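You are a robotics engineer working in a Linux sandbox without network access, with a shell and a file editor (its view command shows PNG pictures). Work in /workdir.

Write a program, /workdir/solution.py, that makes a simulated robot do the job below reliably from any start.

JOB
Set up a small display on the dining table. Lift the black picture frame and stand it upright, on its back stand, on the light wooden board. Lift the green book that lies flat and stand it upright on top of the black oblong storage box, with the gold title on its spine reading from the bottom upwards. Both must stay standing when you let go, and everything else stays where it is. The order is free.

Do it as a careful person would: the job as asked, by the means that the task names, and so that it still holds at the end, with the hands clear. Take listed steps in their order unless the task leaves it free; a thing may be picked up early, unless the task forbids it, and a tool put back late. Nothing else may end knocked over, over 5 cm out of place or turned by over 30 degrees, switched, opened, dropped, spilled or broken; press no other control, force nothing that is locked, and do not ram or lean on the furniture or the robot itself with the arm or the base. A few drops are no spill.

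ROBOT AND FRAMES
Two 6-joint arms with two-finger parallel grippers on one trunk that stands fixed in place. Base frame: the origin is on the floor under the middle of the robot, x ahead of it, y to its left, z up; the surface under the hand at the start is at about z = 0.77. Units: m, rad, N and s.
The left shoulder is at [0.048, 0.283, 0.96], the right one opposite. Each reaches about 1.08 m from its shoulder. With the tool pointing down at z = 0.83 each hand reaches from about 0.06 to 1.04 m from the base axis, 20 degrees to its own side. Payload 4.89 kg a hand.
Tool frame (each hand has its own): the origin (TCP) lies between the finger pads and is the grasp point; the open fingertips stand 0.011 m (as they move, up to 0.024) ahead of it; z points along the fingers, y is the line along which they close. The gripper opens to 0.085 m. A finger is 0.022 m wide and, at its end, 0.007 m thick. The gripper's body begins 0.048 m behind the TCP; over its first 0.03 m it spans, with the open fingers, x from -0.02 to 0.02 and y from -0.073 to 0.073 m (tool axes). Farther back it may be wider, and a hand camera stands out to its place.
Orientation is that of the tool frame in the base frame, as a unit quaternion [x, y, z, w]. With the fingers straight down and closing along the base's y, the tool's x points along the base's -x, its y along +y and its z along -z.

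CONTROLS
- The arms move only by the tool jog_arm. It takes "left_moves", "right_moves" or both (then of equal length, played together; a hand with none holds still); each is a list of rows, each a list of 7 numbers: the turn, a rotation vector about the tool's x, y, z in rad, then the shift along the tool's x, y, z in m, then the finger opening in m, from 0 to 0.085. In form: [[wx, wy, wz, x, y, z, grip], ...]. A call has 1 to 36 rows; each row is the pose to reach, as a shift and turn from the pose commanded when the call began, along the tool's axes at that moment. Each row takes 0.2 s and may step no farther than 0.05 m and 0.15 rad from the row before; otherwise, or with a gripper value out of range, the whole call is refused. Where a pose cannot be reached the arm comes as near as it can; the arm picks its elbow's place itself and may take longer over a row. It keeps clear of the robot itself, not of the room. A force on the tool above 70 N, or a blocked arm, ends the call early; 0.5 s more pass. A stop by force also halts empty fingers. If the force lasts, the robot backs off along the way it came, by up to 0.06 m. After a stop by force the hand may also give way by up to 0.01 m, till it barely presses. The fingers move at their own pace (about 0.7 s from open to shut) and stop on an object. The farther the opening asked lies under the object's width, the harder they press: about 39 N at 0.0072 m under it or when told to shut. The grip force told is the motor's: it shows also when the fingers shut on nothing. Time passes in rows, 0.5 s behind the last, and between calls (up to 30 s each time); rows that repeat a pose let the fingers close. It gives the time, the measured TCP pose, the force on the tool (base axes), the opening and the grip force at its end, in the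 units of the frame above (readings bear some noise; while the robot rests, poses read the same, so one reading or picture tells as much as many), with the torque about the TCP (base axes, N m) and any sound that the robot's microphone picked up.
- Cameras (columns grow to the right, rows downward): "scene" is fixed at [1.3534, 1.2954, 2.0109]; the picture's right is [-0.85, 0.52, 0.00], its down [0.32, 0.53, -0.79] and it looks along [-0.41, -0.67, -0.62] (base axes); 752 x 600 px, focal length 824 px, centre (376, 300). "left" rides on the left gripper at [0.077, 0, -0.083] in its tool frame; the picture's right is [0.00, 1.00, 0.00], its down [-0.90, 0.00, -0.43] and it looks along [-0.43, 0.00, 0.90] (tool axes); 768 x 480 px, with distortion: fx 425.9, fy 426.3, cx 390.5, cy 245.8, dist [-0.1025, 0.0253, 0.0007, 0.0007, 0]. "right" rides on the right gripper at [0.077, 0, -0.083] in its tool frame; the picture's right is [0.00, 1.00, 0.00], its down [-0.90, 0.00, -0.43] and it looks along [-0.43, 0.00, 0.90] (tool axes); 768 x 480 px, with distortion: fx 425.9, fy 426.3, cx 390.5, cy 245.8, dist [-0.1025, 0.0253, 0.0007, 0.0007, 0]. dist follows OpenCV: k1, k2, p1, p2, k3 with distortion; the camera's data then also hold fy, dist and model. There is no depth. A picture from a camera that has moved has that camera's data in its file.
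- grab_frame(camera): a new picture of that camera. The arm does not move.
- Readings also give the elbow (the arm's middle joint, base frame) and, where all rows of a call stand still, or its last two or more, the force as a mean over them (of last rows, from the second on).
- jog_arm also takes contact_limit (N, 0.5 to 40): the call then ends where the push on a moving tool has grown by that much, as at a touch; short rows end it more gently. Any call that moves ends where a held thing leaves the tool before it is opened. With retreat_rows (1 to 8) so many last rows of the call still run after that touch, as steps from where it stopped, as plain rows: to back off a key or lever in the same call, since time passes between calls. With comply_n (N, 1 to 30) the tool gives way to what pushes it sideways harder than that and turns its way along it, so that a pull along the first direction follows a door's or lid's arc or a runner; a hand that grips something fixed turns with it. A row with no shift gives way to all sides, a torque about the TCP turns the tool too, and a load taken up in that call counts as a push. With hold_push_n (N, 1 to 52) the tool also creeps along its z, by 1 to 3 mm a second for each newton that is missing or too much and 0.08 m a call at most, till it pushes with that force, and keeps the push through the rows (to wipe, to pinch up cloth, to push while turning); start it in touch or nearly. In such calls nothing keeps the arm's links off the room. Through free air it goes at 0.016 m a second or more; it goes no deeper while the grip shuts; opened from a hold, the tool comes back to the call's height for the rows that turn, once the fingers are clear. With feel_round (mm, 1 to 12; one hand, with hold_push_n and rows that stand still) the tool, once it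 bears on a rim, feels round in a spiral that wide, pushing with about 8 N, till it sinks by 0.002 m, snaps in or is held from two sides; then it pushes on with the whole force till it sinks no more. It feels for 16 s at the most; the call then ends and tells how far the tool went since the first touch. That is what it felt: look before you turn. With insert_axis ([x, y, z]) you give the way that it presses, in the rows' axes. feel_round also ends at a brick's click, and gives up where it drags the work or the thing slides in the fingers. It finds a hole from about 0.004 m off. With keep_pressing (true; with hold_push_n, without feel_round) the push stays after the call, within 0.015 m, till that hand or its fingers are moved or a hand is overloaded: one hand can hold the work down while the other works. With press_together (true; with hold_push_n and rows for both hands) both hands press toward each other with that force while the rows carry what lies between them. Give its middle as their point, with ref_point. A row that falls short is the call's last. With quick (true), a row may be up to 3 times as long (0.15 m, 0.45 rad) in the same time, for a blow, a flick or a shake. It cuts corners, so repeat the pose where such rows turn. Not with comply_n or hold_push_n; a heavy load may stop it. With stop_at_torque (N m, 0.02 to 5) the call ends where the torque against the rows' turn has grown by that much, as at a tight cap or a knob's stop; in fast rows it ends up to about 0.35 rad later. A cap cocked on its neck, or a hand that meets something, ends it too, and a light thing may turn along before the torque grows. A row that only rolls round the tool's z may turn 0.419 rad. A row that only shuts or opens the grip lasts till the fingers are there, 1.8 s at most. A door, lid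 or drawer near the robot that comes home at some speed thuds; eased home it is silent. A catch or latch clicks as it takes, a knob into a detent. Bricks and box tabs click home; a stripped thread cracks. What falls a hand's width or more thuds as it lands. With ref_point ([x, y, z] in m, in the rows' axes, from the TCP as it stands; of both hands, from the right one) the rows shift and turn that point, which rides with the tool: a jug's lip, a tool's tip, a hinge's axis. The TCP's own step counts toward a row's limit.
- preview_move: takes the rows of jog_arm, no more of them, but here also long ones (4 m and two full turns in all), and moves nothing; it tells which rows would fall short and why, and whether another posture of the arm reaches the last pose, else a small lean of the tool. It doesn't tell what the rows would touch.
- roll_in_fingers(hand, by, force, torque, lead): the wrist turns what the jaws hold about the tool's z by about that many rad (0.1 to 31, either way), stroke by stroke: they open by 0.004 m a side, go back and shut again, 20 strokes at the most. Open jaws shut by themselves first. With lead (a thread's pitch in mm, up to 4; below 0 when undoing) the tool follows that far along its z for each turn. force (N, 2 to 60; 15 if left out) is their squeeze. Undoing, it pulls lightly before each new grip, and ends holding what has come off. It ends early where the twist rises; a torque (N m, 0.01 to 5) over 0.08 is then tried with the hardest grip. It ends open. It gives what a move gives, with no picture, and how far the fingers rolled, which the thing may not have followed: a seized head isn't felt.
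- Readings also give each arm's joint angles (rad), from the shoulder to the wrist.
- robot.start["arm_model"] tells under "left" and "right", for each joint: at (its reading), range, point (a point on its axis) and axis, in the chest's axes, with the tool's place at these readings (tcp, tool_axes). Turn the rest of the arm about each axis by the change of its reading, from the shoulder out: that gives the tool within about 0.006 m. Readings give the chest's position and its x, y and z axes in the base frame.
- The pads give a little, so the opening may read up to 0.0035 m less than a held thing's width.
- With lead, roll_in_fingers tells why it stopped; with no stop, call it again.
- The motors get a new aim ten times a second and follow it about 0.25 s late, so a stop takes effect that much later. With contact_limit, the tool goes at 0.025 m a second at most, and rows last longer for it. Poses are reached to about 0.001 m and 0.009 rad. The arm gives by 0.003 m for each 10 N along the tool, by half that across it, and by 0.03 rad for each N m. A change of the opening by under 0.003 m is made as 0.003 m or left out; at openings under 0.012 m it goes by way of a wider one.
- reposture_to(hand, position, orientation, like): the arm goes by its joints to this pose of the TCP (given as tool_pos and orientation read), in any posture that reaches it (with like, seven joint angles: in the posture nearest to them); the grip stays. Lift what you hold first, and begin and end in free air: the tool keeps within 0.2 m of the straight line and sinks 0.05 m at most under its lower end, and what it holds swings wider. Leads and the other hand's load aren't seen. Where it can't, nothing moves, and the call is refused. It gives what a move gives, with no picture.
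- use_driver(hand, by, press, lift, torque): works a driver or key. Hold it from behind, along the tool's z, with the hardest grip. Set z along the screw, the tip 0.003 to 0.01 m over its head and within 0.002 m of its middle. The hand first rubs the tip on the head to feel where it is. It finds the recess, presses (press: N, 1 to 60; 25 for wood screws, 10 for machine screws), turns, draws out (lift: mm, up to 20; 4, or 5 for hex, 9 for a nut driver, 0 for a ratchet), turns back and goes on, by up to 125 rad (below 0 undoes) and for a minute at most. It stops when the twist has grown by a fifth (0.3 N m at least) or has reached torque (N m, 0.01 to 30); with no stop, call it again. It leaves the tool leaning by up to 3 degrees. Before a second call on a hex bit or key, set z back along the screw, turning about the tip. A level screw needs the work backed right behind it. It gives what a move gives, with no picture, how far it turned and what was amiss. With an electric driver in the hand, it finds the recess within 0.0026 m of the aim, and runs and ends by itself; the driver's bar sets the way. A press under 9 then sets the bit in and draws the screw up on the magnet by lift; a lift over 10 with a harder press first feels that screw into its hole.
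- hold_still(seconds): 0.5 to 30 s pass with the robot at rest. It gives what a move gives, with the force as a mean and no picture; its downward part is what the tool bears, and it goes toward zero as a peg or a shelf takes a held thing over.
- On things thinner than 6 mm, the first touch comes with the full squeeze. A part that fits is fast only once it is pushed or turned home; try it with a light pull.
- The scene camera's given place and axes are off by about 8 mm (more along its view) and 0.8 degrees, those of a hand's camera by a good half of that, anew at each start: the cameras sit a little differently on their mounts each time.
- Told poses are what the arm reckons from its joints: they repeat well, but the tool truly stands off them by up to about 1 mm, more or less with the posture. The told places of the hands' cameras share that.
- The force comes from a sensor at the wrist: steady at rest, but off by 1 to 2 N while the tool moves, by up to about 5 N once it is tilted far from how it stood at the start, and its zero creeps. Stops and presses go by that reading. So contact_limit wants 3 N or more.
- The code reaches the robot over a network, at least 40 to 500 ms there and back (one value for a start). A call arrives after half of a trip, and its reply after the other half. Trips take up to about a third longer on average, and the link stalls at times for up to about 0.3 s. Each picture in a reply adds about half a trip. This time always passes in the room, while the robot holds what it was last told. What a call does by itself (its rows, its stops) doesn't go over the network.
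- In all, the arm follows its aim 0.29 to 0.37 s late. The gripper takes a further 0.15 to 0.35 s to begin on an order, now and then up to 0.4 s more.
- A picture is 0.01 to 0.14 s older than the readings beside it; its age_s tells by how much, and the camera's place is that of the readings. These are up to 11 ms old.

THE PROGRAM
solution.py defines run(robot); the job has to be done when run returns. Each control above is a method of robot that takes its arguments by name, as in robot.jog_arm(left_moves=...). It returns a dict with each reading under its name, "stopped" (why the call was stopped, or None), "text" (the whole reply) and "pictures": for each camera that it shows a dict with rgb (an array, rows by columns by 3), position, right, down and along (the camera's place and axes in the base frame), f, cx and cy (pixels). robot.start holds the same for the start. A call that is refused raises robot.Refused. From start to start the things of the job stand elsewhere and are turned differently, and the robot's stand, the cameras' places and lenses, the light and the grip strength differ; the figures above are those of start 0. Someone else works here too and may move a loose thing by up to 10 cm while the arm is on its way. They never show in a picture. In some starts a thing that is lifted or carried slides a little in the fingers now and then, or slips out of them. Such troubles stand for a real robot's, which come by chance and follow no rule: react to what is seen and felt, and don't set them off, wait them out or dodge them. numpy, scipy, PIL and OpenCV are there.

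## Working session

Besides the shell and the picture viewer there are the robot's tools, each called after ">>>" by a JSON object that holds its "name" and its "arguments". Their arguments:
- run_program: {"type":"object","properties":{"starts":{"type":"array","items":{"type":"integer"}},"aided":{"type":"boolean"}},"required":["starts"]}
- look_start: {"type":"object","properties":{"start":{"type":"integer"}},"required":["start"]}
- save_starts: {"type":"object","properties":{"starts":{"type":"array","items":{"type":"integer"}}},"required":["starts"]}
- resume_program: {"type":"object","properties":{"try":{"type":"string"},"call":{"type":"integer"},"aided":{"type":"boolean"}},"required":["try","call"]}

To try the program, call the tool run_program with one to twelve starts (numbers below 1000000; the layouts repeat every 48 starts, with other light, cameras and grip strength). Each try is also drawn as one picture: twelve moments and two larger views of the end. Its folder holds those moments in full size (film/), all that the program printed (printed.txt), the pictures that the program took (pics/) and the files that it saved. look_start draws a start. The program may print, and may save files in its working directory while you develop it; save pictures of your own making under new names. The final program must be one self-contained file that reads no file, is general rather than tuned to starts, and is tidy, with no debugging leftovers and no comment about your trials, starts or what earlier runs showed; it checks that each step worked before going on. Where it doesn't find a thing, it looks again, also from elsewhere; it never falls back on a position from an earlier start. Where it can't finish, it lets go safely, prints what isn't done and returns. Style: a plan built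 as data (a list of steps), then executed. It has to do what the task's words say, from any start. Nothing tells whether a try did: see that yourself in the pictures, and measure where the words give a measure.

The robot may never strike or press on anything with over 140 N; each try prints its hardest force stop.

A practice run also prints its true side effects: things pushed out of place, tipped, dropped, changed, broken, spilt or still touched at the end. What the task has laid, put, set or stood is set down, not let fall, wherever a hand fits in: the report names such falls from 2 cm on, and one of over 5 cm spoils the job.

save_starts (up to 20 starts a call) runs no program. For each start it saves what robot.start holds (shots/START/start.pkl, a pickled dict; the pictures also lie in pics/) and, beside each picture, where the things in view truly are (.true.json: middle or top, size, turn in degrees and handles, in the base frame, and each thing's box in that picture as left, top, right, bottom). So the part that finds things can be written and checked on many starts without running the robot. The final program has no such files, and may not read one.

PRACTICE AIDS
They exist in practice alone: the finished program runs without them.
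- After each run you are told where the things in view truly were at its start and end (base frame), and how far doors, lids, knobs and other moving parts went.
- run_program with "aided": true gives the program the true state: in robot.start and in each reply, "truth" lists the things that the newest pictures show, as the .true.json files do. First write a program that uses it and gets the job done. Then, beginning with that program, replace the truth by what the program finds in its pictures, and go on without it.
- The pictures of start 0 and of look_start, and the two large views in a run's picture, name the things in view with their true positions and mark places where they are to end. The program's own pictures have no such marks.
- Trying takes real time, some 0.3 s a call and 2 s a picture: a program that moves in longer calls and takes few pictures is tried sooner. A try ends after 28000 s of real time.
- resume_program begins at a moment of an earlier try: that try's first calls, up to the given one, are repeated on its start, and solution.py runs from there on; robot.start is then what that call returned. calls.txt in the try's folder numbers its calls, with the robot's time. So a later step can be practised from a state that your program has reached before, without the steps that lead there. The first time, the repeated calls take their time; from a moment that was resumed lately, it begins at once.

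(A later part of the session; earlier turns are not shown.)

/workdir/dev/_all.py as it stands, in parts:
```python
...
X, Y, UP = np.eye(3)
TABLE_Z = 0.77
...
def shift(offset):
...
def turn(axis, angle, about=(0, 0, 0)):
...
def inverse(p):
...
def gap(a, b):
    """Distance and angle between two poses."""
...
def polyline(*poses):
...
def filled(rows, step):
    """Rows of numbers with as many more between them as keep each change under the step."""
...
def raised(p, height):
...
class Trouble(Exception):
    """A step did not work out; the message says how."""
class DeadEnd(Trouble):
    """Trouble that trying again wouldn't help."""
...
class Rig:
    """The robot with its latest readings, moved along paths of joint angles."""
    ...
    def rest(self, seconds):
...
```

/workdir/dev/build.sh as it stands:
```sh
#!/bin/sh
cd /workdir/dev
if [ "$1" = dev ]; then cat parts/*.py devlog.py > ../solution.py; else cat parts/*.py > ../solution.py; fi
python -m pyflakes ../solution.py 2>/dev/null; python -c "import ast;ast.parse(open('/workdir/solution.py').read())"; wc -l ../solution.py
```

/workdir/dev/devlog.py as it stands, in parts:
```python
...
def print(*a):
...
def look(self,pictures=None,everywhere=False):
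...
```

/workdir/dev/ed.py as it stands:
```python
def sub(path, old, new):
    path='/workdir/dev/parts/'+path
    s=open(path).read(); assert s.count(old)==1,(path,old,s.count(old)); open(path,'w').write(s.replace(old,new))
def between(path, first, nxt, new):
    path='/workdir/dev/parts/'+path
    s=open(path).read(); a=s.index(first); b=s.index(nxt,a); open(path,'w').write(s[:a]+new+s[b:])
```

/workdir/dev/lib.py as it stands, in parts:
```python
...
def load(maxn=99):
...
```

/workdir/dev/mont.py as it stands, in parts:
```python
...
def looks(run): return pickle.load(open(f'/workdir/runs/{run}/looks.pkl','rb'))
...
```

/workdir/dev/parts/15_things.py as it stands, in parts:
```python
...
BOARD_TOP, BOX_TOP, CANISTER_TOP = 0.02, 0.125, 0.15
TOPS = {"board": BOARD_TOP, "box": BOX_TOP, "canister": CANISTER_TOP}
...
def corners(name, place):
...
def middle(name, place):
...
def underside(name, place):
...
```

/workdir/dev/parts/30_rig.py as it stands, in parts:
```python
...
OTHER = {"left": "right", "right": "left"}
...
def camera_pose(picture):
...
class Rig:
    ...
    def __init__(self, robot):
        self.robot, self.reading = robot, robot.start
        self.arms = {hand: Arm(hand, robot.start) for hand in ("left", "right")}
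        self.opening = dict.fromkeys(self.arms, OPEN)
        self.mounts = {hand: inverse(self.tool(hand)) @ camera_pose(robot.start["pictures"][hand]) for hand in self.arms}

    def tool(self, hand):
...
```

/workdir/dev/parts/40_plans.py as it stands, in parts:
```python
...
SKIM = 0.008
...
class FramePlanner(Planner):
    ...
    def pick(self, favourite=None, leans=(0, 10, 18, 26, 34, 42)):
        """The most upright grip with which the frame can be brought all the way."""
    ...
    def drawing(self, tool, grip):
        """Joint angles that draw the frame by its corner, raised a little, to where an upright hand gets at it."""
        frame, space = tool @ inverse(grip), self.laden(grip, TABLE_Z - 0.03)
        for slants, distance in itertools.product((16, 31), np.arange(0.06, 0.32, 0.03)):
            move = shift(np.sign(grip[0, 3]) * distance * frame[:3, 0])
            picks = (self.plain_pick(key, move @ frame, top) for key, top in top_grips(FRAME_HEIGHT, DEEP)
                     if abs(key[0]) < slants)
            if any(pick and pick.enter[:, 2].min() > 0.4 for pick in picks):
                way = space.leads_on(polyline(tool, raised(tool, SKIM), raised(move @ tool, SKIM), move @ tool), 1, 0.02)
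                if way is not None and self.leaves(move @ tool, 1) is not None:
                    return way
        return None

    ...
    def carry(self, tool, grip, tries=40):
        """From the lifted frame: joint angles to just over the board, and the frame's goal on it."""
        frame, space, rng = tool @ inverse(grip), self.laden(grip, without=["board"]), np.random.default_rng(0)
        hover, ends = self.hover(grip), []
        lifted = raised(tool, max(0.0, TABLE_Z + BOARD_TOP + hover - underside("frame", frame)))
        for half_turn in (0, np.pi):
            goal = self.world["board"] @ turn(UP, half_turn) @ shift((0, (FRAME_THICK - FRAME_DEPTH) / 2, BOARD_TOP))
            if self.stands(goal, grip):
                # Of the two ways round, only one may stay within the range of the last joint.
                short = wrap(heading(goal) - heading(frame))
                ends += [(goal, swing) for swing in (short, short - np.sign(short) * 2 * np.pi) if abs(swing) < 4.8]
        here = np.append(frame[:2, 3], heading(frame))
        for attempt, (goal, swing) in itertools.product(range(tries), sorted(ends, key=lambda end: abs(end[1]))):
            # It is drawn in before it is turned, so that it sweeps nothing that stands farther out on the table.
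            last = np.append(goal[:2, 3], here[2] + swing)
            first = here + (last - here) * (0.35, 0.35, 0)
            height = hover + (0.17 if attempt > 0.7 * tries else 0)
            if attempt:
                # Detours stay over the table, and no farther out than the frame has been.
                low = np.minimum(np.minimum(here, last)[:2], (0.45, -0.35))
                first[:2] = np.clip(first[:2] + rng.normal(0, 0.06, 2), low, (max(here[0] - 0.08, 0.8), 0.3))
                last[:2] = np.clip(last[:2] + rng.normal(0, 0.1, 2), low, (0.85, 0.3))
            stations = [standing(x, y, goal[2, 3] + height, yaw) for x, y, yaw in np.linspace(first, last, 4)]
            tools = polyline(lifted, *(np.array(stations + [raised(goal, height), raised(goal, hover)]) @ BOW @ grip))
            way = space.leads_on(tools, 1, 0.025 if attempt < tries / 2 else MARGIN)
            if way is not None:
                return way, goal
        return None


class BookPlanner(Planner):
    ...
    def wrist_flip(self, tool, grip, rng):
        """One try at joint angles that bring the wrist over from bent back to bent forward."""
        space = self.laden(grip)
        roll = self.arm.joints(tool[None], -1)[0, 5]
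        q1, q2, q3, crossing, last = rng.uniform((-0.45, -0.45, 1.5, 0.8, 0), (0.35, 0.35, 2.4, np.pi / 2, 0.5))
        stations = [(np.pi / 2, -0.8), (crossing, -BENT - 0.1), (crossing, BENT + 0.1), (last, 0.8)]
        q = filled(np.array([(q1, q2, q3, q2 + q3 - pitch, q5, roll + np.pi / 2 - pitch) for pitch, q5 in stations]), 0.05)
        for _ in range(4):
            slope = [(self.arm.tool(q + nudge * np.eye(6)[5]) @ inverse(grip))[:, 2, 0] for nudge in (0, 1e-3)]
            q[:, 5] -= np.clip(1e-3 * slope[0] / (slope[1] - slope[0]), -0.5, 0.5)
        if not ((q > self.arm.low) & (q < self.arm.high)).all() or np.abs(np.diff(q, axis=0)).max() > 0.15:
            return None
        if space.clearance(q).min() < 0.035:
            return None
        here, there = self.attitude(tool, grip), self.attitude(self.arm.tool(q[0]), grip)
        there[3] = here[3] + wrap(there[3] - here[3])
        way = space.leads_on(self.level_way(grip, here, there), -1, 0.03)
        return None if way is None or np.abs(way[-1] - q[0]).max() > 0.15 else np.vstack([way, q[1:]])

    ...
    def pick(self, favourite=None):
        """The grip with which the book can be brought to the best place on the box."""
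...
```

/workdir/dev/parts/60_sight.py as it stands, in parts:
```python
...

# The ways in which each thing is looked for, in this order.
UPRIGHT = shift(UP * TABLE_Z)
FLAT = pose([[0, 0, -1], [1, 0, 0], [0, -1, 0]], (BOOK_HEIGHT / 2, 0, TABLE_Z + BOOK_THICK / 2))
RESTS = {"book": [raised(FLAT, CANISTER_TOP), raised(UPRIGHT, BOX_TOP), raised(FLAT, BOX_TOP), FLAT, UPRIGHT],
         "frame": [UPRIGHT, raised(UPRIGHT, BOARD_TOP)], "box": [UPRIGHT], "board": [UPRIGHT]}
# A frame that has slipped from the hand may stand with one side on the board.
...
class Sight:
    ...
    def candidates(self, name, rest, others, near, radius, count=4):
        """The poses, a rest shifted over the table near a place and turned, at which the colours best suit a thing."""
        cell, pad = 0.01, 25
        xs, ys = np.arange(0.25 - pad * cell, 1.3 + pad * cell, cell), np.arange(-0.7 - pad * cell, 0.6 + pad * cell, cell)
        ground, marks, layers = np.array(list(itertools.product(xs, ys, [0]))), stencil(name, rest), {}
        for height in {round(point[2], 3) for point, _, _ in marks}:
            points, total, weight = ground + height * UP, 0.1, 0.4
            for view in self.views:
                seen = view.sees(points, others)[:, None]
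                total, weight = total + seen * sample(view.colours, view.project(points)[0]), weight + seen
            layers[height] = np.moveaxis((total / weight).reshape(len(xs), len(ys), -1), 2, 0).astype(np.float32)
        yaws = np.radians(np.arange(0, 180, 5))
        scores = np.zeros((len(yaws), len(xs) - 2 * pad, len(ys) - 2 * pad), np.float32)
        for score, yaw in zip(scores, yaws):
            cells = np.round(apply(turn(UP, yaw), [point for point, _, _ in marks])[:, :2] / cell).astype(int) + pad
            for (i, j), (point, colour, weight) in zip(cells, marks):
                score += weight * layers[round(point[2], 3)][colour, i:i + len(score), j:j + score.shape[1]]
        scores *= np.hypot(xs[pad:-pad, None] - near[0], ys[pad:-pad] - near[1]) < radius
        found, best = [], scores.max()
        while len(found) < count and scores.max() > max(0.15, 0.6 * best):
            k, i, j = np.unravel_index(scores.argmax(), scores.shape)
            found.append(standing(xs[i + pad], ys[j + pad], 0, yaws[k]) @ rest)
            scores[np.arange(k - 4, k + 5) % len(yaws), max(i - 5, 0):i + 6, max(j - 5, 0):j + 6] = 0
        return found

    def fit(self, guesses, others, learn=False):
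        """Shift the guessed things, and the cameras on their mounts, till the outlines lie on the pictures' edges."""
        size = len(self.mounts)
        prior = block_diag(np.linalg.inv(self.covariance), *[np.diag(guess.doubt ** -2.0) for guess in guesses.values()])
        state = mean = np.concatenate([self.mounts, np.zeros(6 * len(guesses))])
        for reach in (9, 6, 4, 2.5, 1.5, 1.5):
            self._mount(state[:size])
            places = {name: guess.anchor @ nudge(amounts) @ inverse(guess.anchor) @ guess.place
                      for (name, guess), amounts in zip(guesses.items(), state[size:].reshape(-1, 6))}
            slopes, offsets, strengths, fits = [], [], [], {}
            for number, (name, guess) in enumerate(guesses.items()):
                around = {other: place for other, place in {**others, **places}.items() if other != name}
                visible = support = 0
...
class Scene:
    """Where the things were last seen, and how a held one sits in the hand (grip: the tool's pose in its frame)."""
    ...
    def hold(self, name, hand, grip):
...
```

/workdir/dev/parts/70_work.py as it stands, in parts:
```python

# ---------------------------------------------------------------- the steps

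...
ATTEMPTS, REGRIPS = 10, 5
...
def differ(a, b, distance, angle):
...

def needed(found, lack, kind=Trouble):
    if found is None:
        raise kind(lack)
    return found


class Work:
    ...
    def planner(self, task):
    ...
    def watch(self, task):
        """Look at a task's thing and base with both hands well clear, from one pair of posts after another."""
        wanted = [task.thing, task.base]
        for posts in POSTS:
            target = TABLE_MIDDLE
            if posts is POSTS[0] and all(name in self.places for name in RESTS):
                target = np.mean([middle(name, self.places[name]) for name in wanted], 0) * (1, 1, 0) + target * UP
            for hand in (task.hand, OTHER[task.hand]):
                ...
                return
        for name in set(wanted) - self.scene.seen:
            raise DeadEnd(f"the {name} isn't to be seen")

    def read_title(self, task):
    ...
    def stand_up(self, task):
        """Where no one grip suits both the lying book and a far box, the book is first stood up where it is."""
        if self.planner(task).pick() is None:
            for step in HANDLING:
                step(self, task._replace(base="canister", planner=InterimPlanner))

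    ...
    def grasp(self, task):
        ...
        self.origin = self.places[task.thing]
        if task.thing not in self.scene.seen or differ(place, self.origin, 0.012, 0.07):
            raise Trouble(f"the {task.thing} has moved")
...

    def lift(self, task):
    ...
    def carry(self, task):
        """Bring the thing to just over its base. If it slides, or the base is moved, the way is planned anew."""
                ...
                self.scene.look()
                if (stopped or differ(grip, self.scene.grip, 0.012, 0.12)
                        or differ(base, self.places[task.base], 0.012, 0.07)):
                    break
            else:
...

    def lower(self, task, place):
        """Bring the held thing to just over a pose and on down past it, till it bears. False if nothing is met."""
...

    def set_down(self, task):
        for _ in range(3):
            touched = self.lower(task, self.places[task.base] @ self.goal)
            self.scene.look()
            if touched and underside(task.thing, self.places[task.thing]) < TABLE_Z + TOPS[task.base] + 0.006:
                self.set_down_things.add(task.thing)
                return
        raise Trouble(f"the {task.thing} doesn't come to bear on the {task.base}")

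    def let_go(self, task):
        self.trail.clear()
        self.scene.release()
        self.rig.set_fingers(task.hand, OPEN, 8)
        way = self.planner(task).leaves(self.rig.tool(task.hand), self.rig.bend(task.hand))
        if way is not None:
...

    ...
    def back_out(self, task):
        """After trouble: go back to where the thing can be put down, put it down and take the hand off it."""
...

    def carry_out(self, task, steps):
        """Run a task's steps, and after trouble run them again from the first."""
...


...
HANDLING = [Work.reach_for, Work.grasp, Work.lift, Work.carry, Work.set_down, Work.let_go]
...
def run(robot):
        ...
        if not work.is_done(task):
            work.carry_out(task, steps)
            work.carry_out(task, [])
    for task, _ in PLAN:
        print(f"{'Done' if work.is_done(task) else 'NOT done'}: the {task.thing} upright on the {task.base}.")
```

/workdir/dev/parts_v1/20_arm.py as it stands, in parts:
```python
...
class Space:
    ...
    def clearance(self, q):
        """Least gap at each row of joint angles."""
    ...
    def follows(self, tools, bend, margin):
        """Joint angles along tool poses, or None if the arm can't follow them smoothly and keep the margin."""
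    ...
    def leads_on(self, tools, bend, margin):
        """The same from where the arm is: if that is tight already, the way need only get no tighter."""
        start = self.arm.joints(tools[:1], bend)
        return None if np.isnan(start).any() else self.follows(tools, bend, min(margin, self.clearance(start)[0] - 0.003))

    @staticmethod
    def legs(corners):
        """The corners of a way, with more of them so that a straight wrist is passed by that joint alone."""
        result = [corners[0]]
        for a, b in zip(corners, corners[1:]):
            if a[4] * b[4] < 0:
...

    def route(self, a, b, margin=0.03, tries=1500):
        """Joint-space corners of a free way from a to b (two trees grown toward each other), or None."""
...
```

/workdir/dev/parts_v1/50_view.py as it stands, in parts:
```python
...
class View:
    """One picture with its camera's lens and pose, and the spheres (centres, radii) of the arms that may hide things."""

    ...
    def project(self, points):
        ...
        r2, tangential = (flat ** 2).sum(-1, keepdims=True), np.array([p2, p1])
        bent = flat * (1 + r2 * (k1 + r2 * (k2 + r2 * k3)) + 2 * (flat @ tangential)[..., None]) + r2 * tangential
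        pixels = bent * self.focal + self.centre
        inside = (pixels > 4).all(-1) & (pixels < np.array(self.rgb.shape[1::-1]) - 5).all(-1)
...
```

View /workdir/dev/v.png

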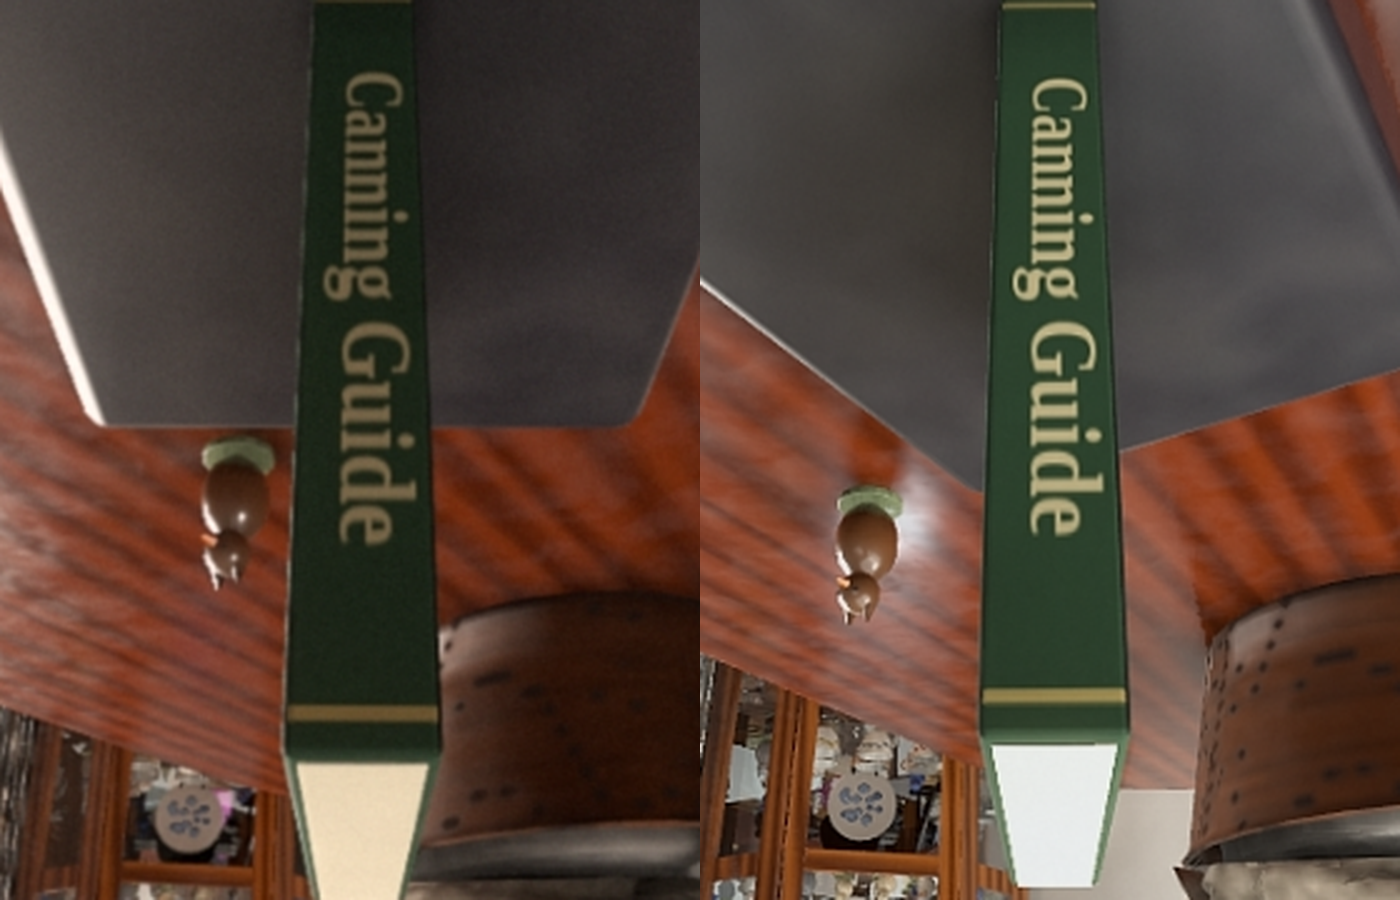

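```bash
cd /workdir/dev; cat lib.py; cat r1.py | head -50; cat > m1.py <<'EOF'
import sys, glob, pickle, time, types
import numpy as np, cv2
src=''.join(open(p).read() for p in sorted(glob.glob('/workdir/dev/parts/*.py')))
exec(compile(src,'all','exec'))
rng=np.random.default_rng(int(sys.argv[1]))
start=pickle.load(open('/workdir/shots/0/start.pkl','rb'))
class R: pass
robot=R(); robot.start=start
rig=Rig(robot)
from collections import Counter
stat=Counter()
for d in sys.argv[2:]:
    L=pickle.load(open(d+'/looks.pkl','rb'))
    for k,l in enumerate(L):
        if 'before' not in l: continue
        step=l['tag'].split()[-1]
        if step not in ('reach_for','grasp','carry','lift'): continue
        thing=l['tag'].split()[0]
        name=thing if step in('reach_for','grasp') else {'frame':'board','book':'box'}[thing]
        if step=='carry' and rng.random()<0.5: continue
        rig.reading=l['reading']
        sc=Scene(rig); sc.places=dict(l['before']); sc.sight.mounts=l['mounts']; sc.sight.covariance=l['cov']
        if l['held']: sc.hold(l['held'],l['hand'],l['grip'])
        a=rng.uniform(0,2*np.pi); r=rng.uniform(0.02,0.1); yaw=rng.uniform(-0.4,0.4)
        p=sc.places[name]; sc.places[name]=shift((r*np.cos(a),r*np.sin(a),0))@turn(UP,yaw,middle(name,p))@p
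        pics={c:dict(q,rgb=cv2.imdecode(q['rgb'],1)) for c,q in l['pictures'].items()}
        sc.look(pics)
        g=gap(sc.places[name],l['places'][name])
        res='unseen' if name not in sc.seen else 'ok' if g[0]<0.008 and g[1]<0.05 else 'WRONG'
        stat[name,step,res]+=1
        if res!='ok': print(d,k,l['tag'],name,res,'moved %.3f %.2f'%(r,yaw),'err %.3f %.2f'%g,flush=True)
for k in sorted(stat): print(k,stat[k])
EOF
export OMP_NUM_THREADS=1 OPENBLAS_NUM_THREADS=1; cd /workdir; (timeout 550 python dev/m1.py 0 runs/016_start* > dev/o1.txt 2>&1 &  timeout 550 python dev/m1.py 1 runs/018_start* runs/015_start* > dev/o2.txt 2>&1; wait); cat dev/o1.txt dev/o2.txt
```

```text
import sys,pickle,glob,json,time
import numpy as np
np.set_printoptions(precision=3,suppress=True,linewidth=170)
def load(maxn=99):
    src=''.join(open(f).read() for f in sorted(glob.glob('/workdir/dev/parts/*.py')) if int(f.split('/')[-1][:2])<=maxn)
    open('/workdir/dev/_all.py','w').write(src)
    import importlib; sys.path.insert(0,'/workdir/dev'); return importlib.import_module('_all')
def truth(i):
    T={}
    for c in ['scene','left','right']:
        for t in json.load(open(f'/workdir/shots/{i}/pics/000_{c}.true.json'))['things']: T[t['name']]=t
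    return T
def world_of(m,T):
    W={}
    for n,t in T.items():
        a=np.radians(t['yaw'])
        if n=='standing picture': W['frame']=m.standing(*t['centre'][:2],t['foot_top_z'][0],a)@m.shift((0,-0.05,0))
        if n=='board': W['board']=m.standing(*t['top'][:2],0.77,a)
        if n=='black storage box': W['box']=m.standing(*t['centre'][:2],0.77,a)
        if n=='tea canister': W['canister']=m.standing(*t['centre'][:2],0.77,0)
        if n=='book':
            if t['tilt']>45: W['book']=m.shift(t['centre'])@m.pose(np.array([[0,0,-1],[1,0,0],[0,-1,0.]]))@m.shift((0,0,-0.1))
            else: W['book']=m.shift(t['centre'])@m.turn(m.UP,a+np.pi/2)@m.shift((0,0,-0.1))
    return W
class FakeRobot:
    def __init__(s,i): s.start=pickle.load(open(f'/workdir/shots/{i}/start.pkl','rb'))
def setq(m,rig,h,q):
    from scipy.spatial.transform import Rotation
    T=rig.arms[h].tool(q); rig.reading=dict(rig.reading); rig.reading[h+'_joint angles']=np.insert(q,2,0); rig.reading[h+'_tool_pos']=T[:3,3]; rig.reading[h+'_orientation']=Rotation.from_matrix(T[:3,:3]).as_quat()
import sys; sys.path.insert(0,'/workdir/dev')
from lib import *
m=load(70)
L=pickle.load(open('../runs/016_start69/looks.pkl','rb'))
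rig=m.Rig(FakeRobot(21))
l=[l for l in L if l['tag']=='frame grasp'][0]
rig.reading=l['reading']; W=l['places']
P=m.FramePlanner(rig,W,'right','frame'); p=P.pick((0,1,26)); print(p.key,p.tip[-1])
for d in ([0,0,0],[0.002,0,0],[0,0,0.002],[0.003,0,0.002]):
    tool=m.shift(d)@P.arm.tool(p.tip[-1]); lift=P.lift(tool,p.grip)
    print(d,None if lift is None else (lift[:,2].min(),P.laden(p.grip,0.74).clearance(lift).min(),P.arm.tool(lift[-1])[:3,3]))
runs/016_start66 17 book lift box unseen moved 0.058 -0.20 err 0.058 0.20
('board', 'carry', 'ok') 24
('board', 'lift', 'ok') 17
('book', 'grasp', 'ok') 12
('book', 'reach_for', 'ok') 24
('box', 'carry', 'ok') 21
('box', 'lift', 'ok') 11
('box', 'lift', 'unseen') 1
('frame', 'grasp', 'ok') 18
('frame', 'reach_for', 'ok') 34
runs/015_start14 16 book lift box unseen moved 0.069 -0.37 err 0.069 0.37
runs/015_start32 13 book reach_for book WRONG moved 0.044 0.11 err 0.009 0.04
('board', 'carry', 'ok') 24
('board', 'lift', 'ok') 22
('book', 'grasp', 'ok') 17
('book', 'reach_for', 'WRONG') 1
('book', 'reach_for', 'ok') 37
('box', 'carry', 'ok') 27
('box', 'lift', 'ok') 16
('box', 'lift', 'unseen') 1
('frame', 'grasp', 'ok') 22
('frame', 'reach_for', 'ok') 42
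```

```bash
cd /workdir/dev; python - <<'EOF'
from ed import *
between('70_work.py','    def set_down(self, task):','    def let_go','''    def set_down(self, task):
        for _ in range(3):
            base = self.places[task.base]
            touched = self.lower(task, base @ self.goal)
            self.scene.look()
            if has_moved(base, self.places[task.base]):
                self.lift(task)
                self.carry(task)
            elif touched and underside(task.thing, self.places[task.thing]) < TABLE_Z + TOPS[task.base] + 0.006:
                self.set_down_things.add(task.thing)
                return
        raise Trouble(f"the {task.thing} doesn't come to bear on the {task.base}")

''')
sub('70_work.py','''def needed(''','''def has_moved(before, after):
    return differ(before, after, 0.012, 0.07)


def needed(''')
sub('70_work.py','differ(place, self.origin, 0.012, 0.07)','has_moved(place, self.origin)')
sub('70_work.py','''                if (stopped or differ(grip, self.scene.grip, 0.012, 0.12)
                        or differ(base, self.places[task.base], 0.012, 0.07)):
''','''                if stopped or differ(grip, self.scene.grip, 0.012, 0.12) or has_moved(base, self.places[task.base]):
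''')
sub('70_work.py','''        if self.planner(task).pick() is None:
            for step in HANDLING''','''        if "canister" in self.places and self.planner(task).pick() is None:
            for step in HANDLING''')
sub('70_work.py','''        for name in set(wanted) - self.scene.seen:
            raise DeadEnd(f"the {name} isn't to be seen")
''','''        if missing := [name for name in wanted if name not in self.scene.seen]:
            raise DeadEnd(f"the {missing[0]} isn't to be seen")
''')
between('70_work.py','    def carry_out(self','# ------','''    def attempt(self, task, steps):
        """Back out of whatever was left undone, then run steps. Returns the trouble that ended them, or None."""
        try:
            self.back_out(task)
            for step in steps:
                step(self, task)
        except Trouble as trouble:
            print(f"{task.thing}: {trouble}")
            return trouble
        return None

    def carry_out(self, task, steps):
        """Run a task's steps, after trouble again from the first. Whatever comes of them, the hand ends empty."""
        for _ in range(ATTEMPTS):
            trouble = self.attempt(task, steps)
            if trouble is None or isinstance(trouble, DeadEnd):
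                break
        for _ in range(ATTEMPTS):
            if self.attempt(task, []) is None:
                break


''')
sub('70_work.py','''            work.carry_out(task, steps)
            work.carry_out(task, [])
''','''            work.carry_out(task, steps)
''')
sub('60_sight.py','''RESTS = {"book": [raised(FLAT, CANISTER_TOP), raised(UPRIGHT, BOX_TOP), raised(FLAT, BOX_TOP), FLAT, UPRIGHT],
''','''RESTS = {"book": [raised(rest, top) for rest in (FLAT, UPRIGHT) for top in (CANISTER_TOP, BOX_TOP, 0)],
''')
sub('60_sight.py','# The ways in which each thing is looked for, in this order.','# The things in the order in which they are looked for, and the ways in which each may rest.')
EOF
./build.sh; awk 'length>120{print FILENAME": "FNR": "length}' parts/*.py; cat p6.py
```

```text
1552 ../solution.py
parts/20_arm.py: 151: 122
parts/30_rig.py: 31: 121
parts/40_plans.py: 140: 121
parts/40_plans.py: 243: 123
parts/50_view.py: 63: 121
parts/60_sight.py: 91: 123
parts/60_sight.py: 116: 121
from data import *
m=load(60)
L=[(r,run_looks(r)[0]) for r in RUNS] if sys.argv[1]=='s' else [(i,shot(i)) for i in range(36)]
for r,l in L:
    rig=rig_for(m,l['reading']); T=world_of(m,l['truth']); S=m.Scene(rig); t=time.time(); S.look(pics(l))
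    print(r,'%.1fs'%(time.time()-t),' '.join('%s%s'%(n[:3],np.round(err(m,n,S.places[n],T[n])).astype(int)) if n in S.places else n+' MISSING' for n in T if n!='canister'),'canister' in S.places)
```

```bash
cd /workdir/dev; python - <<'EOF'
from ed import *
sub('20_arm.py','''        return None if np.isnan(start).any() else self.follows(tools, bend, min(margin, self.clearance(start)[0] - 0.003))
''','''        if np.isnan(start).any():
            return None
        return self.follows(tools, bend, min(margin, self.clearance(start)[0] - 0.003))
''')
sub('30_rig.py','''        self.mounts = {hand: inverse(self.tool(hand)) @ camera_pose(robot.start["pictures"][hand]) for hand in self.arms}
''','''        self.mounts = {hand: inverse(self.tool(hand)) @ camera_pose(robot.start["pictures"][hand]) for hand in OTHER}
''')
sub('40_plans.py','''                way = space.leads_on(polyline(tool, raised(tool, SKIM), raised(move @ tool, SKIM), move @ tool), 1, 0.02)
''','''                tools = polyline(tool, raised(tool, SKIM), raised(move @ tool, SKIM), move @ tool)
                way = space.leads_on(tools, 1, 0.02)
''')
sub('40_plans.py','''        q = filled(np.array([(q1, q2, q3, q2 + q3 - pitch, q5, roll + np.pi / 2 - pitch) for pitch, q5 in stations]), 0.05)
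''','''        q = np.array([(q1, q2, q3, q2 + q3 - pitch, q5, roll + np.pi / 2 - pitch) for pitch, q5 in stations])
        q = filled(q, 0.05)
        # The last joint is set so that the book's width stays level.
''')
sub('50_view.py','''"""One picture with its camera's lens and pose, and the spheres (centres, radii) of the arms that may hide things."""''','''"""One picture with its camera's lens and pose, and the arms' spheres (centres, radii), which may hide things."""''')
sub('60_sight.py','''        xs, ys = np.arange(0.25 - pad * cell, 1.3 + pad * cell, cell), np.arange(-0.7 - pad * cell, 0.6 + pad * cell, cell)
''','''        xs, ys = (np.arange(low - pad * cell, high + pad * cell, cell) for low, high in ((0.25, 1.3), (-0.7, 0.6)))
''')
sub('60_sight.py','''        prior = block_diag(np.linalg.inv(self.covariance), *[np.diag(guess.doubt ** -2.0) for guess in guesses.values()])
''','''        certainties = [np.diag(guess.doubt ** -2.0) for guess in guesses.values()]
        prior = block_diag(np.linalg.inv(self.covariance), *certainties)
''')
sub('50_view.py','''        bent = flat * (1 + r2''','''        warped = flat * (1 + r2''')
sub('50_view.py','pixels = bent * self.focal','pixels = warped * self.focal')
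sub('20_arm.py','''    def legs(corners):
        """The corners of a way, with more of them so that a straight wrist is passed by that joint alone."""
        result = [corners[0]]
        for a, b in zip(corners, corners[1:]):''','''    def legs(stations):
        """The stations of a way, with more of them so that a straight wrist is passed by that joint alone."""
        result = [stations[0]]
        for a, b in zip(stations, stations[1:]):''')
s=open('parts/20_arm.py').read(); a=s.index('    def route('); s=s[:a]+s[a:].replace('corners','stations'); open('parts/20_arm.py','w').write(s)
EOF
./build.sh; awk 'length>120{print FILENAME": "FNR": "length}' parts/*.py; export OMP_NUM_THREADS=1 OPENBLAS_NUM_THREADS=1; python p6.py a 2>&1 | tail -40; ./build.sh dev
```

```text
1558 ../solution.py
0 3.1s fra[-1  0  0  0] boa[-2 -1  0  0] boo[-2  1  0  0] box[-1 -1  0  0] True
1 2.8s fra[-4  0  0  0] boa[-3  1  0  0] boo[-2  0  0  0] box[-2 -1  0  1] True
2 2.7s fra[-2 -1  0  0] boa[-7 -1  0  0] boo[-1  5  0  0] box[2 0 0 1] True
3 2.9s fra[-3  2  0  1] boa[-2  3  0  1] boo[-1  2  0  0] box[-1  3  0  0] True
4 3.2s fra[ 3 -8  0  1] boa[ 1 -6  0  0] boo[ 2 -3  0  0] box[ 4 -4  0  0] True
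5 3.0s fra[ 1 -2  0  1] boa[ 1 -3  0  0] boo[ 2 -3  0  0] box[ 2 -4  0  0] True
6 3.1s fra[4 1 0 1] boa[ 4 -1  0  0] boo[2 1 0 0] box[3 3 0 0] True
7 2.7s fra[-4 -2  0  1] boa[-3  2  0  0] boo[-3  2  0  0] box[-2  0  0  0] True
8 2.7s fra[-1 -1  0  0] boa[ 0 -1  0  1] boo[0 1 0 0] box[ 1 -1  0  0] True
9 2.7s fra[5 0 0 0] boa[4 2 0 1] boo[2 2 0 0] box[3 4 0 0] True
10 2.5s fra[ 4 -4  0  0] boa[ 4 -4  0  0] boo[ 1 -3  0  0] box[ 2 -4  0  0] True
11 2.6s fra[-2  3  0  1] boa[0 3 0 1] boo[-3  1  0  0] box[-6  3  0  0] True
12 3.8s fra[5 0 0 1] boa[4 2 0 0] boo[3 0 0 0] box[5 0 0 0] True
13 2.8s fra[1 4 0 0] boa[2 2 0 0] boo[0 3 0 0] box[-1  5  0  1] True
14 3.0s fra[-1  6  0  0] boa[-1  3  0  0] boo[-4  2  0  0] box[-2  4  0  0] True
15 3.3s fra[ 5 -1  0  0] boa[ 5 -2  0  0] boo[ 4 -1  0  0] box[6 1 0 1] True
16 3.2s fra[2 2 0 1] boa[5 0 0 0] boo[ 5 -4  0  0] box MISSING True
17 3.1s fra[ 1 -7  0  1] boa[ 3 -2  0  0] boo[-1  1  0  0] box[1 0 0 0] True
18 3.3s fra[-4  2  0  1] boa[-2  0  0  0] boo[-5 -1  0  0] box[-3 -3  0  1] True
19 3.4s fra[1 4 0 1] boa[0 3 0 0] boo[0 5 0 0] box[0 6 0 0] True
20 2.8s fra[0 3 0 0] boa[0 2 0 0] boo[0 1 0 0] box[1 2 0 0] True
21 3.2s fra[-4  3  0  1] boa[-3  3  0  0] boo[-2  2  0  0] box[-2  1  0  0] True
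22 2.8s fra[ 1 -4  0  0] boa[ 1 -2  0  1] boo[ 0 -3  0  0] box[ 3 -5  0  1] True
23 2.9s fra[-2 -4  0  1] boa[-3 -5  0  0] boo[-3 -7  0  0] box[-1 -5  0  0] True
24 3.5s fra[1 1 0 0] boa[1 1 0 0] boo[0 2 0 0] box[0 1 0 0] True
25 3.2s fra[-2 -1  0  1] boa[-5 -2  0  1] boo[-7  3  0  0] box[-6  5  0  0] True
26 3.1s fra[ 4 -1  0  0] boa[ 0 -2  0  1] boo[-1  0  0  0] box[-1  4  0  1] True
27 2.9s fra[-2 -2  0  1] boa[-3  0  0  0] boo[-2 -1  0  0] box[ 0 -3  0  0] True
28 3.2s fra[ 2 -4  0  0] boa[ 2 -3  0  0] boo[ 1 -2  0  0] box[ 3 -1  0  1] True
29 3.6s fra[-4  3  0  0] boa[-2  2  0  0] boo[-1  1  0  0] box[0 1 0 1] True
30 3.7s fra[3 2 0 0] boa[4 1 0 0] boo[1 0 0 0] box[-1  1  0  1] True
31 3.2s fra[-3  5  0  0] boa[-4  4  0  0] boo[-4  2  0  1] box[-5  4  0  1] True
32 2.9s fra[-1  3  0  0] boa[-1  4  0  0] boo[1 3 0 0] box[1 4 0 1] True
33 3.7s fra[1 1 0 0] boa[0 2 0 0] boo[-2  2  0  0] box[-2  3  0  1] True
34 4.5s fra[ 3 -1  0  0] boa[ 3 -7  0  0] boo[ 1 -3  0  0] box[ 2 -2  0  0] True
35 4.7s fra[-3 -1  0  0] boa[ 0 -2  0  0] boo[-1 -3  0  0] box[ 0 -4  0  0] True
1627 ../solution.py
```

>>> {"name": "run_program", "arguments": {"starts": [144,145,146,147,148,149,150,151,152,153,154,155], "aided": true}}

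```text
start 144: the program ran to its end; ended at 280 s after 199 calls; force stops 0; side effects: none; picture: runs/019_start144/film.png
truly, at the start (base frame, m): standing picture middle [0.906, -0.076, 0.935], turned -92.0 degrees; board top [0.545, -0.216, 0.79], turned -40.0 degrees; book middle [0.52, 0.23, 0.933], turned -179.0 degrees; black storage box middle [0.881, 0.292, 0.832], turned 80.0 degrees; wooden board middle [0.545, -0.216, 0.78], turned -40.0 degrees; tea canister middle [0.52, 0.23, 0.837], turned -180.0 degrees
truly, at the end (base frame, m): standing picture middle [0.545, -0.214, 0.955], turned -40.0 degrees; board top [0.545, -0.216, 0.79], turned -40.0 degrees; book middle [0.878, 0.294, 0.995], turned 80.0 degrees; black storage box middle [0.881, 0.292, 0.832], turned 80.0 degrees
frame: the frame has slid toward the fingertips
MOVED frame carry frame [  5.   0. -13.]
frame: the frame has slid toward the fingertips
frame: the frame has slid toward the fingertips
frame (-30, 1, 0) slid -2 t 178
book (10, 1) slid 11 t 266
Done: the frame upright on the board.
Done: the book upright on the box.

start 145: the program ran to its end; ended at 207 s after 138 calls; force stops 0; side effects: none; picture: runs/019_start145/film.png
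truly, at the start (base frame, m): standing picture middle [0.815, -0.211, 0.935], turned 64.0 degrees; board top [0.472, -0.153, 0.79], turned 0.0 degrees; book middle [0.52, 0.13, 0.933], turned -179.0 degrees; black storage box middle [0.9, 0.209, 0.832], turned 145.0 degrees; tea canister middle [0.52, 0.13, 0.837], turned 180.0 degrees; wooden board middle [0.472, -0.153, 0.78], turned 0.0 degrees
truly, at the end (base frame, m): standing picture middle [0.474, -0.15, 0.955], turned 0.0 degrees; board top [0.472, -0.153, 0.79], turned 0.0 degrees; book middle [0.901, 0.21, 0.995], turned -124.0 degrees; black storage box middle [0.9, 0.209, 0.832], turned 145.0 degrees
frame: the frame has slid toward the fingertips
frame (0, 1, 0) slid 1 t 96
book (-15, 1) slid -1 t 188
Done: the frame upright on the board.
Done: the book upright on the box.

start 146: the program ran to its end; ended at 180 s after 104 calls; force stops 0; side effects: none; picture: runs/019_start146/film.png
truly, at the start (base frame, m): standing picture middle [0.903, -0.165, 0.935], turned -72.0 degrees; board top [0.618, -0.37, 0.79], turned -105.0 degrees; book middle [0.47, 0.13, 0.933], turned -179.0 degrees; black storage box middle [0.831, 0.177, 0.832], turned -169.0 degrees; tea canister middle [0.47, 0.13, 0.837], turned 180.0 degrees; wooden board middle [0.618, -0.37, 0.78], turned -105.0 degrees
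truly, at the end (base frame, m): standing picture middle [0.619, -0.367, 0.955], turned -105.0 degrees; board top [0.618, -0.37, 0.79], turned -105.0 degrees; book middle [0.831, 0.176, 0.995], turned -168.0 degrees; black storage box middle [0.831, 0.177, 0.832], turned -169.0 degrees
frame (0, 1, 10) slid -2 t 65
book (-5, 1) slid 7 t 162
Done: the frame upright on the board.
Done: the book upright on the box.

start 147: the program ran to its end; ended at 230 s after 139 calls; force stops 0; side effects: none; picture: runs/019_start147/film.png
truly, at the start (base frame, m): standing picture middle [0.929, -0.292, 0.935], turned -163.0 degrees; board top [0.57, -0.135, 0.79], turned -1.0 degrees; book middle [0.57, 0.18, 0.933], turned -179.0 degrees; black storage box middle [0.837, 0.2, 0.832], turned -57.0 degrees; tea canister middle [0.57, 0.18, 0.837], turned -180.0 degrees
truly, at the end (base frame, m): standing picture middle [0.57, -0.134, 0.955], turned -1.0 degrees; board top [0.57, -0.135, 0.79], turned -1.0 degrees; book middle [0.836, 0.201, 0.995], turned 124.0 degrees; black storage box middle [0.837, 0.2, 0.832], turned -57.0 degrees
frame: the frame has slid toward the fingertips
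frame (-10, 1, 0) slid 6 t 120
book (5, 1) slid 3 t 214
Done: the frame upright on the board.
Done: the book upright on the box.

start 148: the program ran to its end; ended at 203 s after 122 calls; force stops 0; side effects: none; picture: runs/019_start148/film.png
truly, at the start (base frame, m): standing picture middle [0.999, -0.147, 0.935], turned 149.0 degrees; board top [0.524, -0.25, 0.79], turned -144.0 degrees; book middle [0.52, 0.13, 0.933], turned -179.0 degrees; black storage box middle [0.919, 0.251, 0.832], turned -138.0 degrees; tea canister middle [0.52, 0.13, 0.837], turned 180.0 degrees; wooden board middle [0.524, -0.25, 0.78], turned -144.0 degrees
truly, at the end (base frame, m): standing picture middle [0.524, -0.25, 0.955], turned 36.0 degrees; board top [0.524, -0.25, 0.79], turned -144.0 degrees; book middle [0.918, 0.25, 0.995], turned -138.0 degrees; black storage box middle [0.919, 0.251, 0.832], turned -138.0 degrees
MOVED frame draw_nearer frame [-207.  126.    0.]
frame (-22, 1, 0) slid 0 t 98
book (-22, 1) slid -2 t 187
Done: the frame upright on the board.
Done: the book upright on the box.

start 149: the program ran to its end; ended at 174 s after 102 calls; force stops 0; side effects: none; picture: runs/019_start149/film.png
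truly, at the start (base frame, m): standing picture middle [0.77, -0.436, 0.935], turned -83.0 degrees; board top [0.458, -0.156, 0.79], turned 163.0 degrees; book middle [0.52, 0.18, 0.933], turned -179.0 degrees; black storage box middle [0.803, 0.229, 0.832], turned 107.0 degrees; tea canister middle [0.52, 0.18, 0.837], turned -180.0 degrees; wooden board middle [0.458, -0.156, 0.78], turned 163.0 degrees
truly, at the end (base frame, m): standing picture middle [0.458, -0.154, 0.955], turned -16.0 degrees; board top [0.458, -0.156, 0.79], turned 163.0 degrees; book middle [0.801, 0.231, 0.995], turned 107.0 degrees; black storage box middle [0.803, 0.229, 0.832], turned 107.0 degrees
frame (0, 1, 0) slid -1 t 61
book (0, 1) slid 5 t 157
Done: the frame upright on the board.
Done: the book upright on the box.

start 150: the program ran to its end; ended at 213 s after 106 calls; force stops 0; side effects: none; picture: runs/019_start150/film.png
truly, at the start (base frame, m): standing picture middle [0.819, -0.091, 0.935], turned 125.0 degrees; board top [0.416, -0.085, 0.79], turned 27.0 degrees; book middle [0.52, 0.18, 0.933], turned -179.0 degrees; black storage box middle [0.77, 0.316, 0.832], turned -57.0 degrees; tea canister middle [0.52, 0.18, 0.837], turned 180.0 degrees; wooden board middle [0.416, -0.085, 0.78], turned 27.0 degrees
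truly, at the end (base frame, m): standing picture middle [0.416, -0.082, 0.955], turned 26.0 degrees; board top [0.416, -0.085, 0.79], turned 27.0 degrees; book middle [0.77, 0.317, 0.995], turned 123.0 degrees; black storage box middle [0.77, 0.316, 0.832], turned -57.0 degrees
frame (-10, 1, 10) slid 1 t 74
book (0, 1) slid 18 t 193
Done: the frame upright on the board.
Done: the book upright on the box.

start 151: the program ran to its end; ended at 172 s after 108 calls; force stops 0; side effects: none; picture: runs/019_start151/film.png
truly, at the start (base frame, m): standing picture middle [0.926, -0.145, 0.935], turned -77.0 degrees; board top [0.458, -0.178, 0.79], turned 165.0 degrees; book middle [0.57, 0.18, 0.933], turned -179.0 degrees; black storage box middle [0.891, 0.275, 0.832], turned -109.0 degrees; tea canister middle [0.57, 0.18, 0.837], turned -180.0 degrees; wooden board middle [0.458, -0.178, 0.78], turned 165.0 degrees
truly, at the end (base frame, m): standing picture middle [0.458, -0.177, 0.955], turned -14.0 degrees; board top [0.458, -0.178, 0.79], turned 165.0 degrees; book middle [0.888, 0.275, 0.995], turned -109.0 degrees; black storage box middle [0.891, 0.275, 0.832], turned -109.0 degrees
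frame (0, 1, 10) slid 6 t 64
book (-15, 1) slid -0 t 156
Done: the frame upright on the board.
Done: the book upright on the box.

start 152: the program ran to its end; ended at 229 s after 101 calls; force stops 0; side effects: none; picture: runs/019_start152/film.png
truly, at the start (base frame, m): standing picture middle [0.933, -0.123, 0.935], turned -70.0 degrees; board top [0.625, -0.118, 0.79], turned 135.0 degrees; book middle [0.52, 0.18, 0.933], turned -179.0 degrees; black storage box middle [0.844, 0.252, 0.832], turned -179.0 degrees; wooden board middle [0.625, -0.118, 0.78], turned 135.0 degrees; tea canister middle [0.52, 0.18, 0.837], turned 180.0 degrees
truly, at the end (base frame, m): standing picture middle [0.626, -0.117, 0.955], turned -45.0 degrees; board top [0.625, -0.118, 0.79], turned 135.0 degrees; book middle [0.843, 0.252, 0.995], turned 91.0 degrees; black storage box middle [0.844, 0.252, 0.832], turned -179.0 degrees
frame (0, 1, 18) slid -1 t 78
book (5, 1) slid 1 t 207
Done: the frame upright on the board.
Done: the book upright on the box.

start 153: the program ran to its end; ended at 213 s after 106 calls; force stops 0; side effects: none; picture: runs/019_start153/film.png
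truly, at the start (base frame, m): standing picture middle [0.834, -0.224, 0.935], turned 55.0 degrees; board top [0.501, -0.222, 0.79], turned 3.0 degrees; book middle [0.47, 0.13, 0.933], turned -179.0 degrees; black storage box middle [0.746, 0.263, 0.832], turned -84.0 degrees; tea canister middle [0.47, 0.13, 0.837], turned 180.0 degrees; wooden board middle [0.501, -0.222, 0.78], turned 3.0 degrees
truly, at the end (base frame, m): standing picture middle [0.501, -0.221, 0.955], turned 4.0 degrees; board top [0.501, -0.222, 0.79], turned 3.0 degrees; book middle [0.746, 0.263, 0.995], turned 5.0 degrees; black storage box middle [0.746, 0.263, 0.832], turned -84.0 degrees
frame (5, 1, 0) slid -2 t 62
book (0, -1) slid 14 t 192
Done: the frame upright on the board.
Done: the book upright on the box.

start 154: the program ran to its end; ended at 190 s after 118 calls; force stops 0; side effects: none; picture: runs/019_start154/film.png
truly, at the start (base frame, m): standing picture middle [1.054, -0.232, 0.935], turned 51.0 degrees; board top [0.639, -0.334, 0.79], turned -33.0 degrees; book middle [0.52, 0.18, 0.933], turned -179.0 degrees; black storage box middle [0.88, 0.35, 0.832], turned 176.0 degrees; tea canister middle [0.52, 0.18, 0.837], turned 180.0 degrees; wooden board middle [0.639, -0.334, 0.78], turned -33.0 degrees
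truly, at the end (base frame, m): standing picture middle [0.638, -0.334, 0.955], turned 147.0 degrees; book middle [0.878, 0.351, 0.995], turned -94.0 degrees; black storage box middle [0.88, 0.35, 0.832], turned 176.0 degrees
MOVED frame draw_nearer frame [-121. -155.    0.]
frame (30, -1, 0) slid 0 t 84
book (-10, 1) slid 0 t 174
Done: the frame upright on the board.
Done: the book upright on the box.

start 155: the program ran to its end; ended at 186 s after 104 calls; force stops 0; side effects: none; picture: runs/019_start155/film.png
truly, at the start (base frame, m): standing picture middle [0.979, -0.262, 0.935], turned 66.0 degrees; board top [0.548, -0.354, 0.79], turned -125.0 degrees; book middle [0.52, 0.18, 0.933], turned -179.0 degrees; black storage box middle [0.78, 0.294, 0.832], turned -32.0 degrees; tea canister middle [0.52, 0.18, 0.837], turned -180.0 degrees; wooden board middle [0.548, -0.354, 0.78], turned -125.0 degrees
truly, at the end (base frame, m): standing picture middle [0.549, -0.351, 0.955], turned 55.0 degrees; board top [0.548, -0.354, 0.79], turned -125.0 degrees; book middle [0.781, 0.294, 0.995], turned 58.0 degrees; black storage box middle [0.78, 0.294, 0.832], turned -32.0 degrees
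frame (30, -1, 18) slid 2 t 69
book (0, 1) slid 10 t 169
Done: the frame upright on the board.
Done: the book upright on the box.
```

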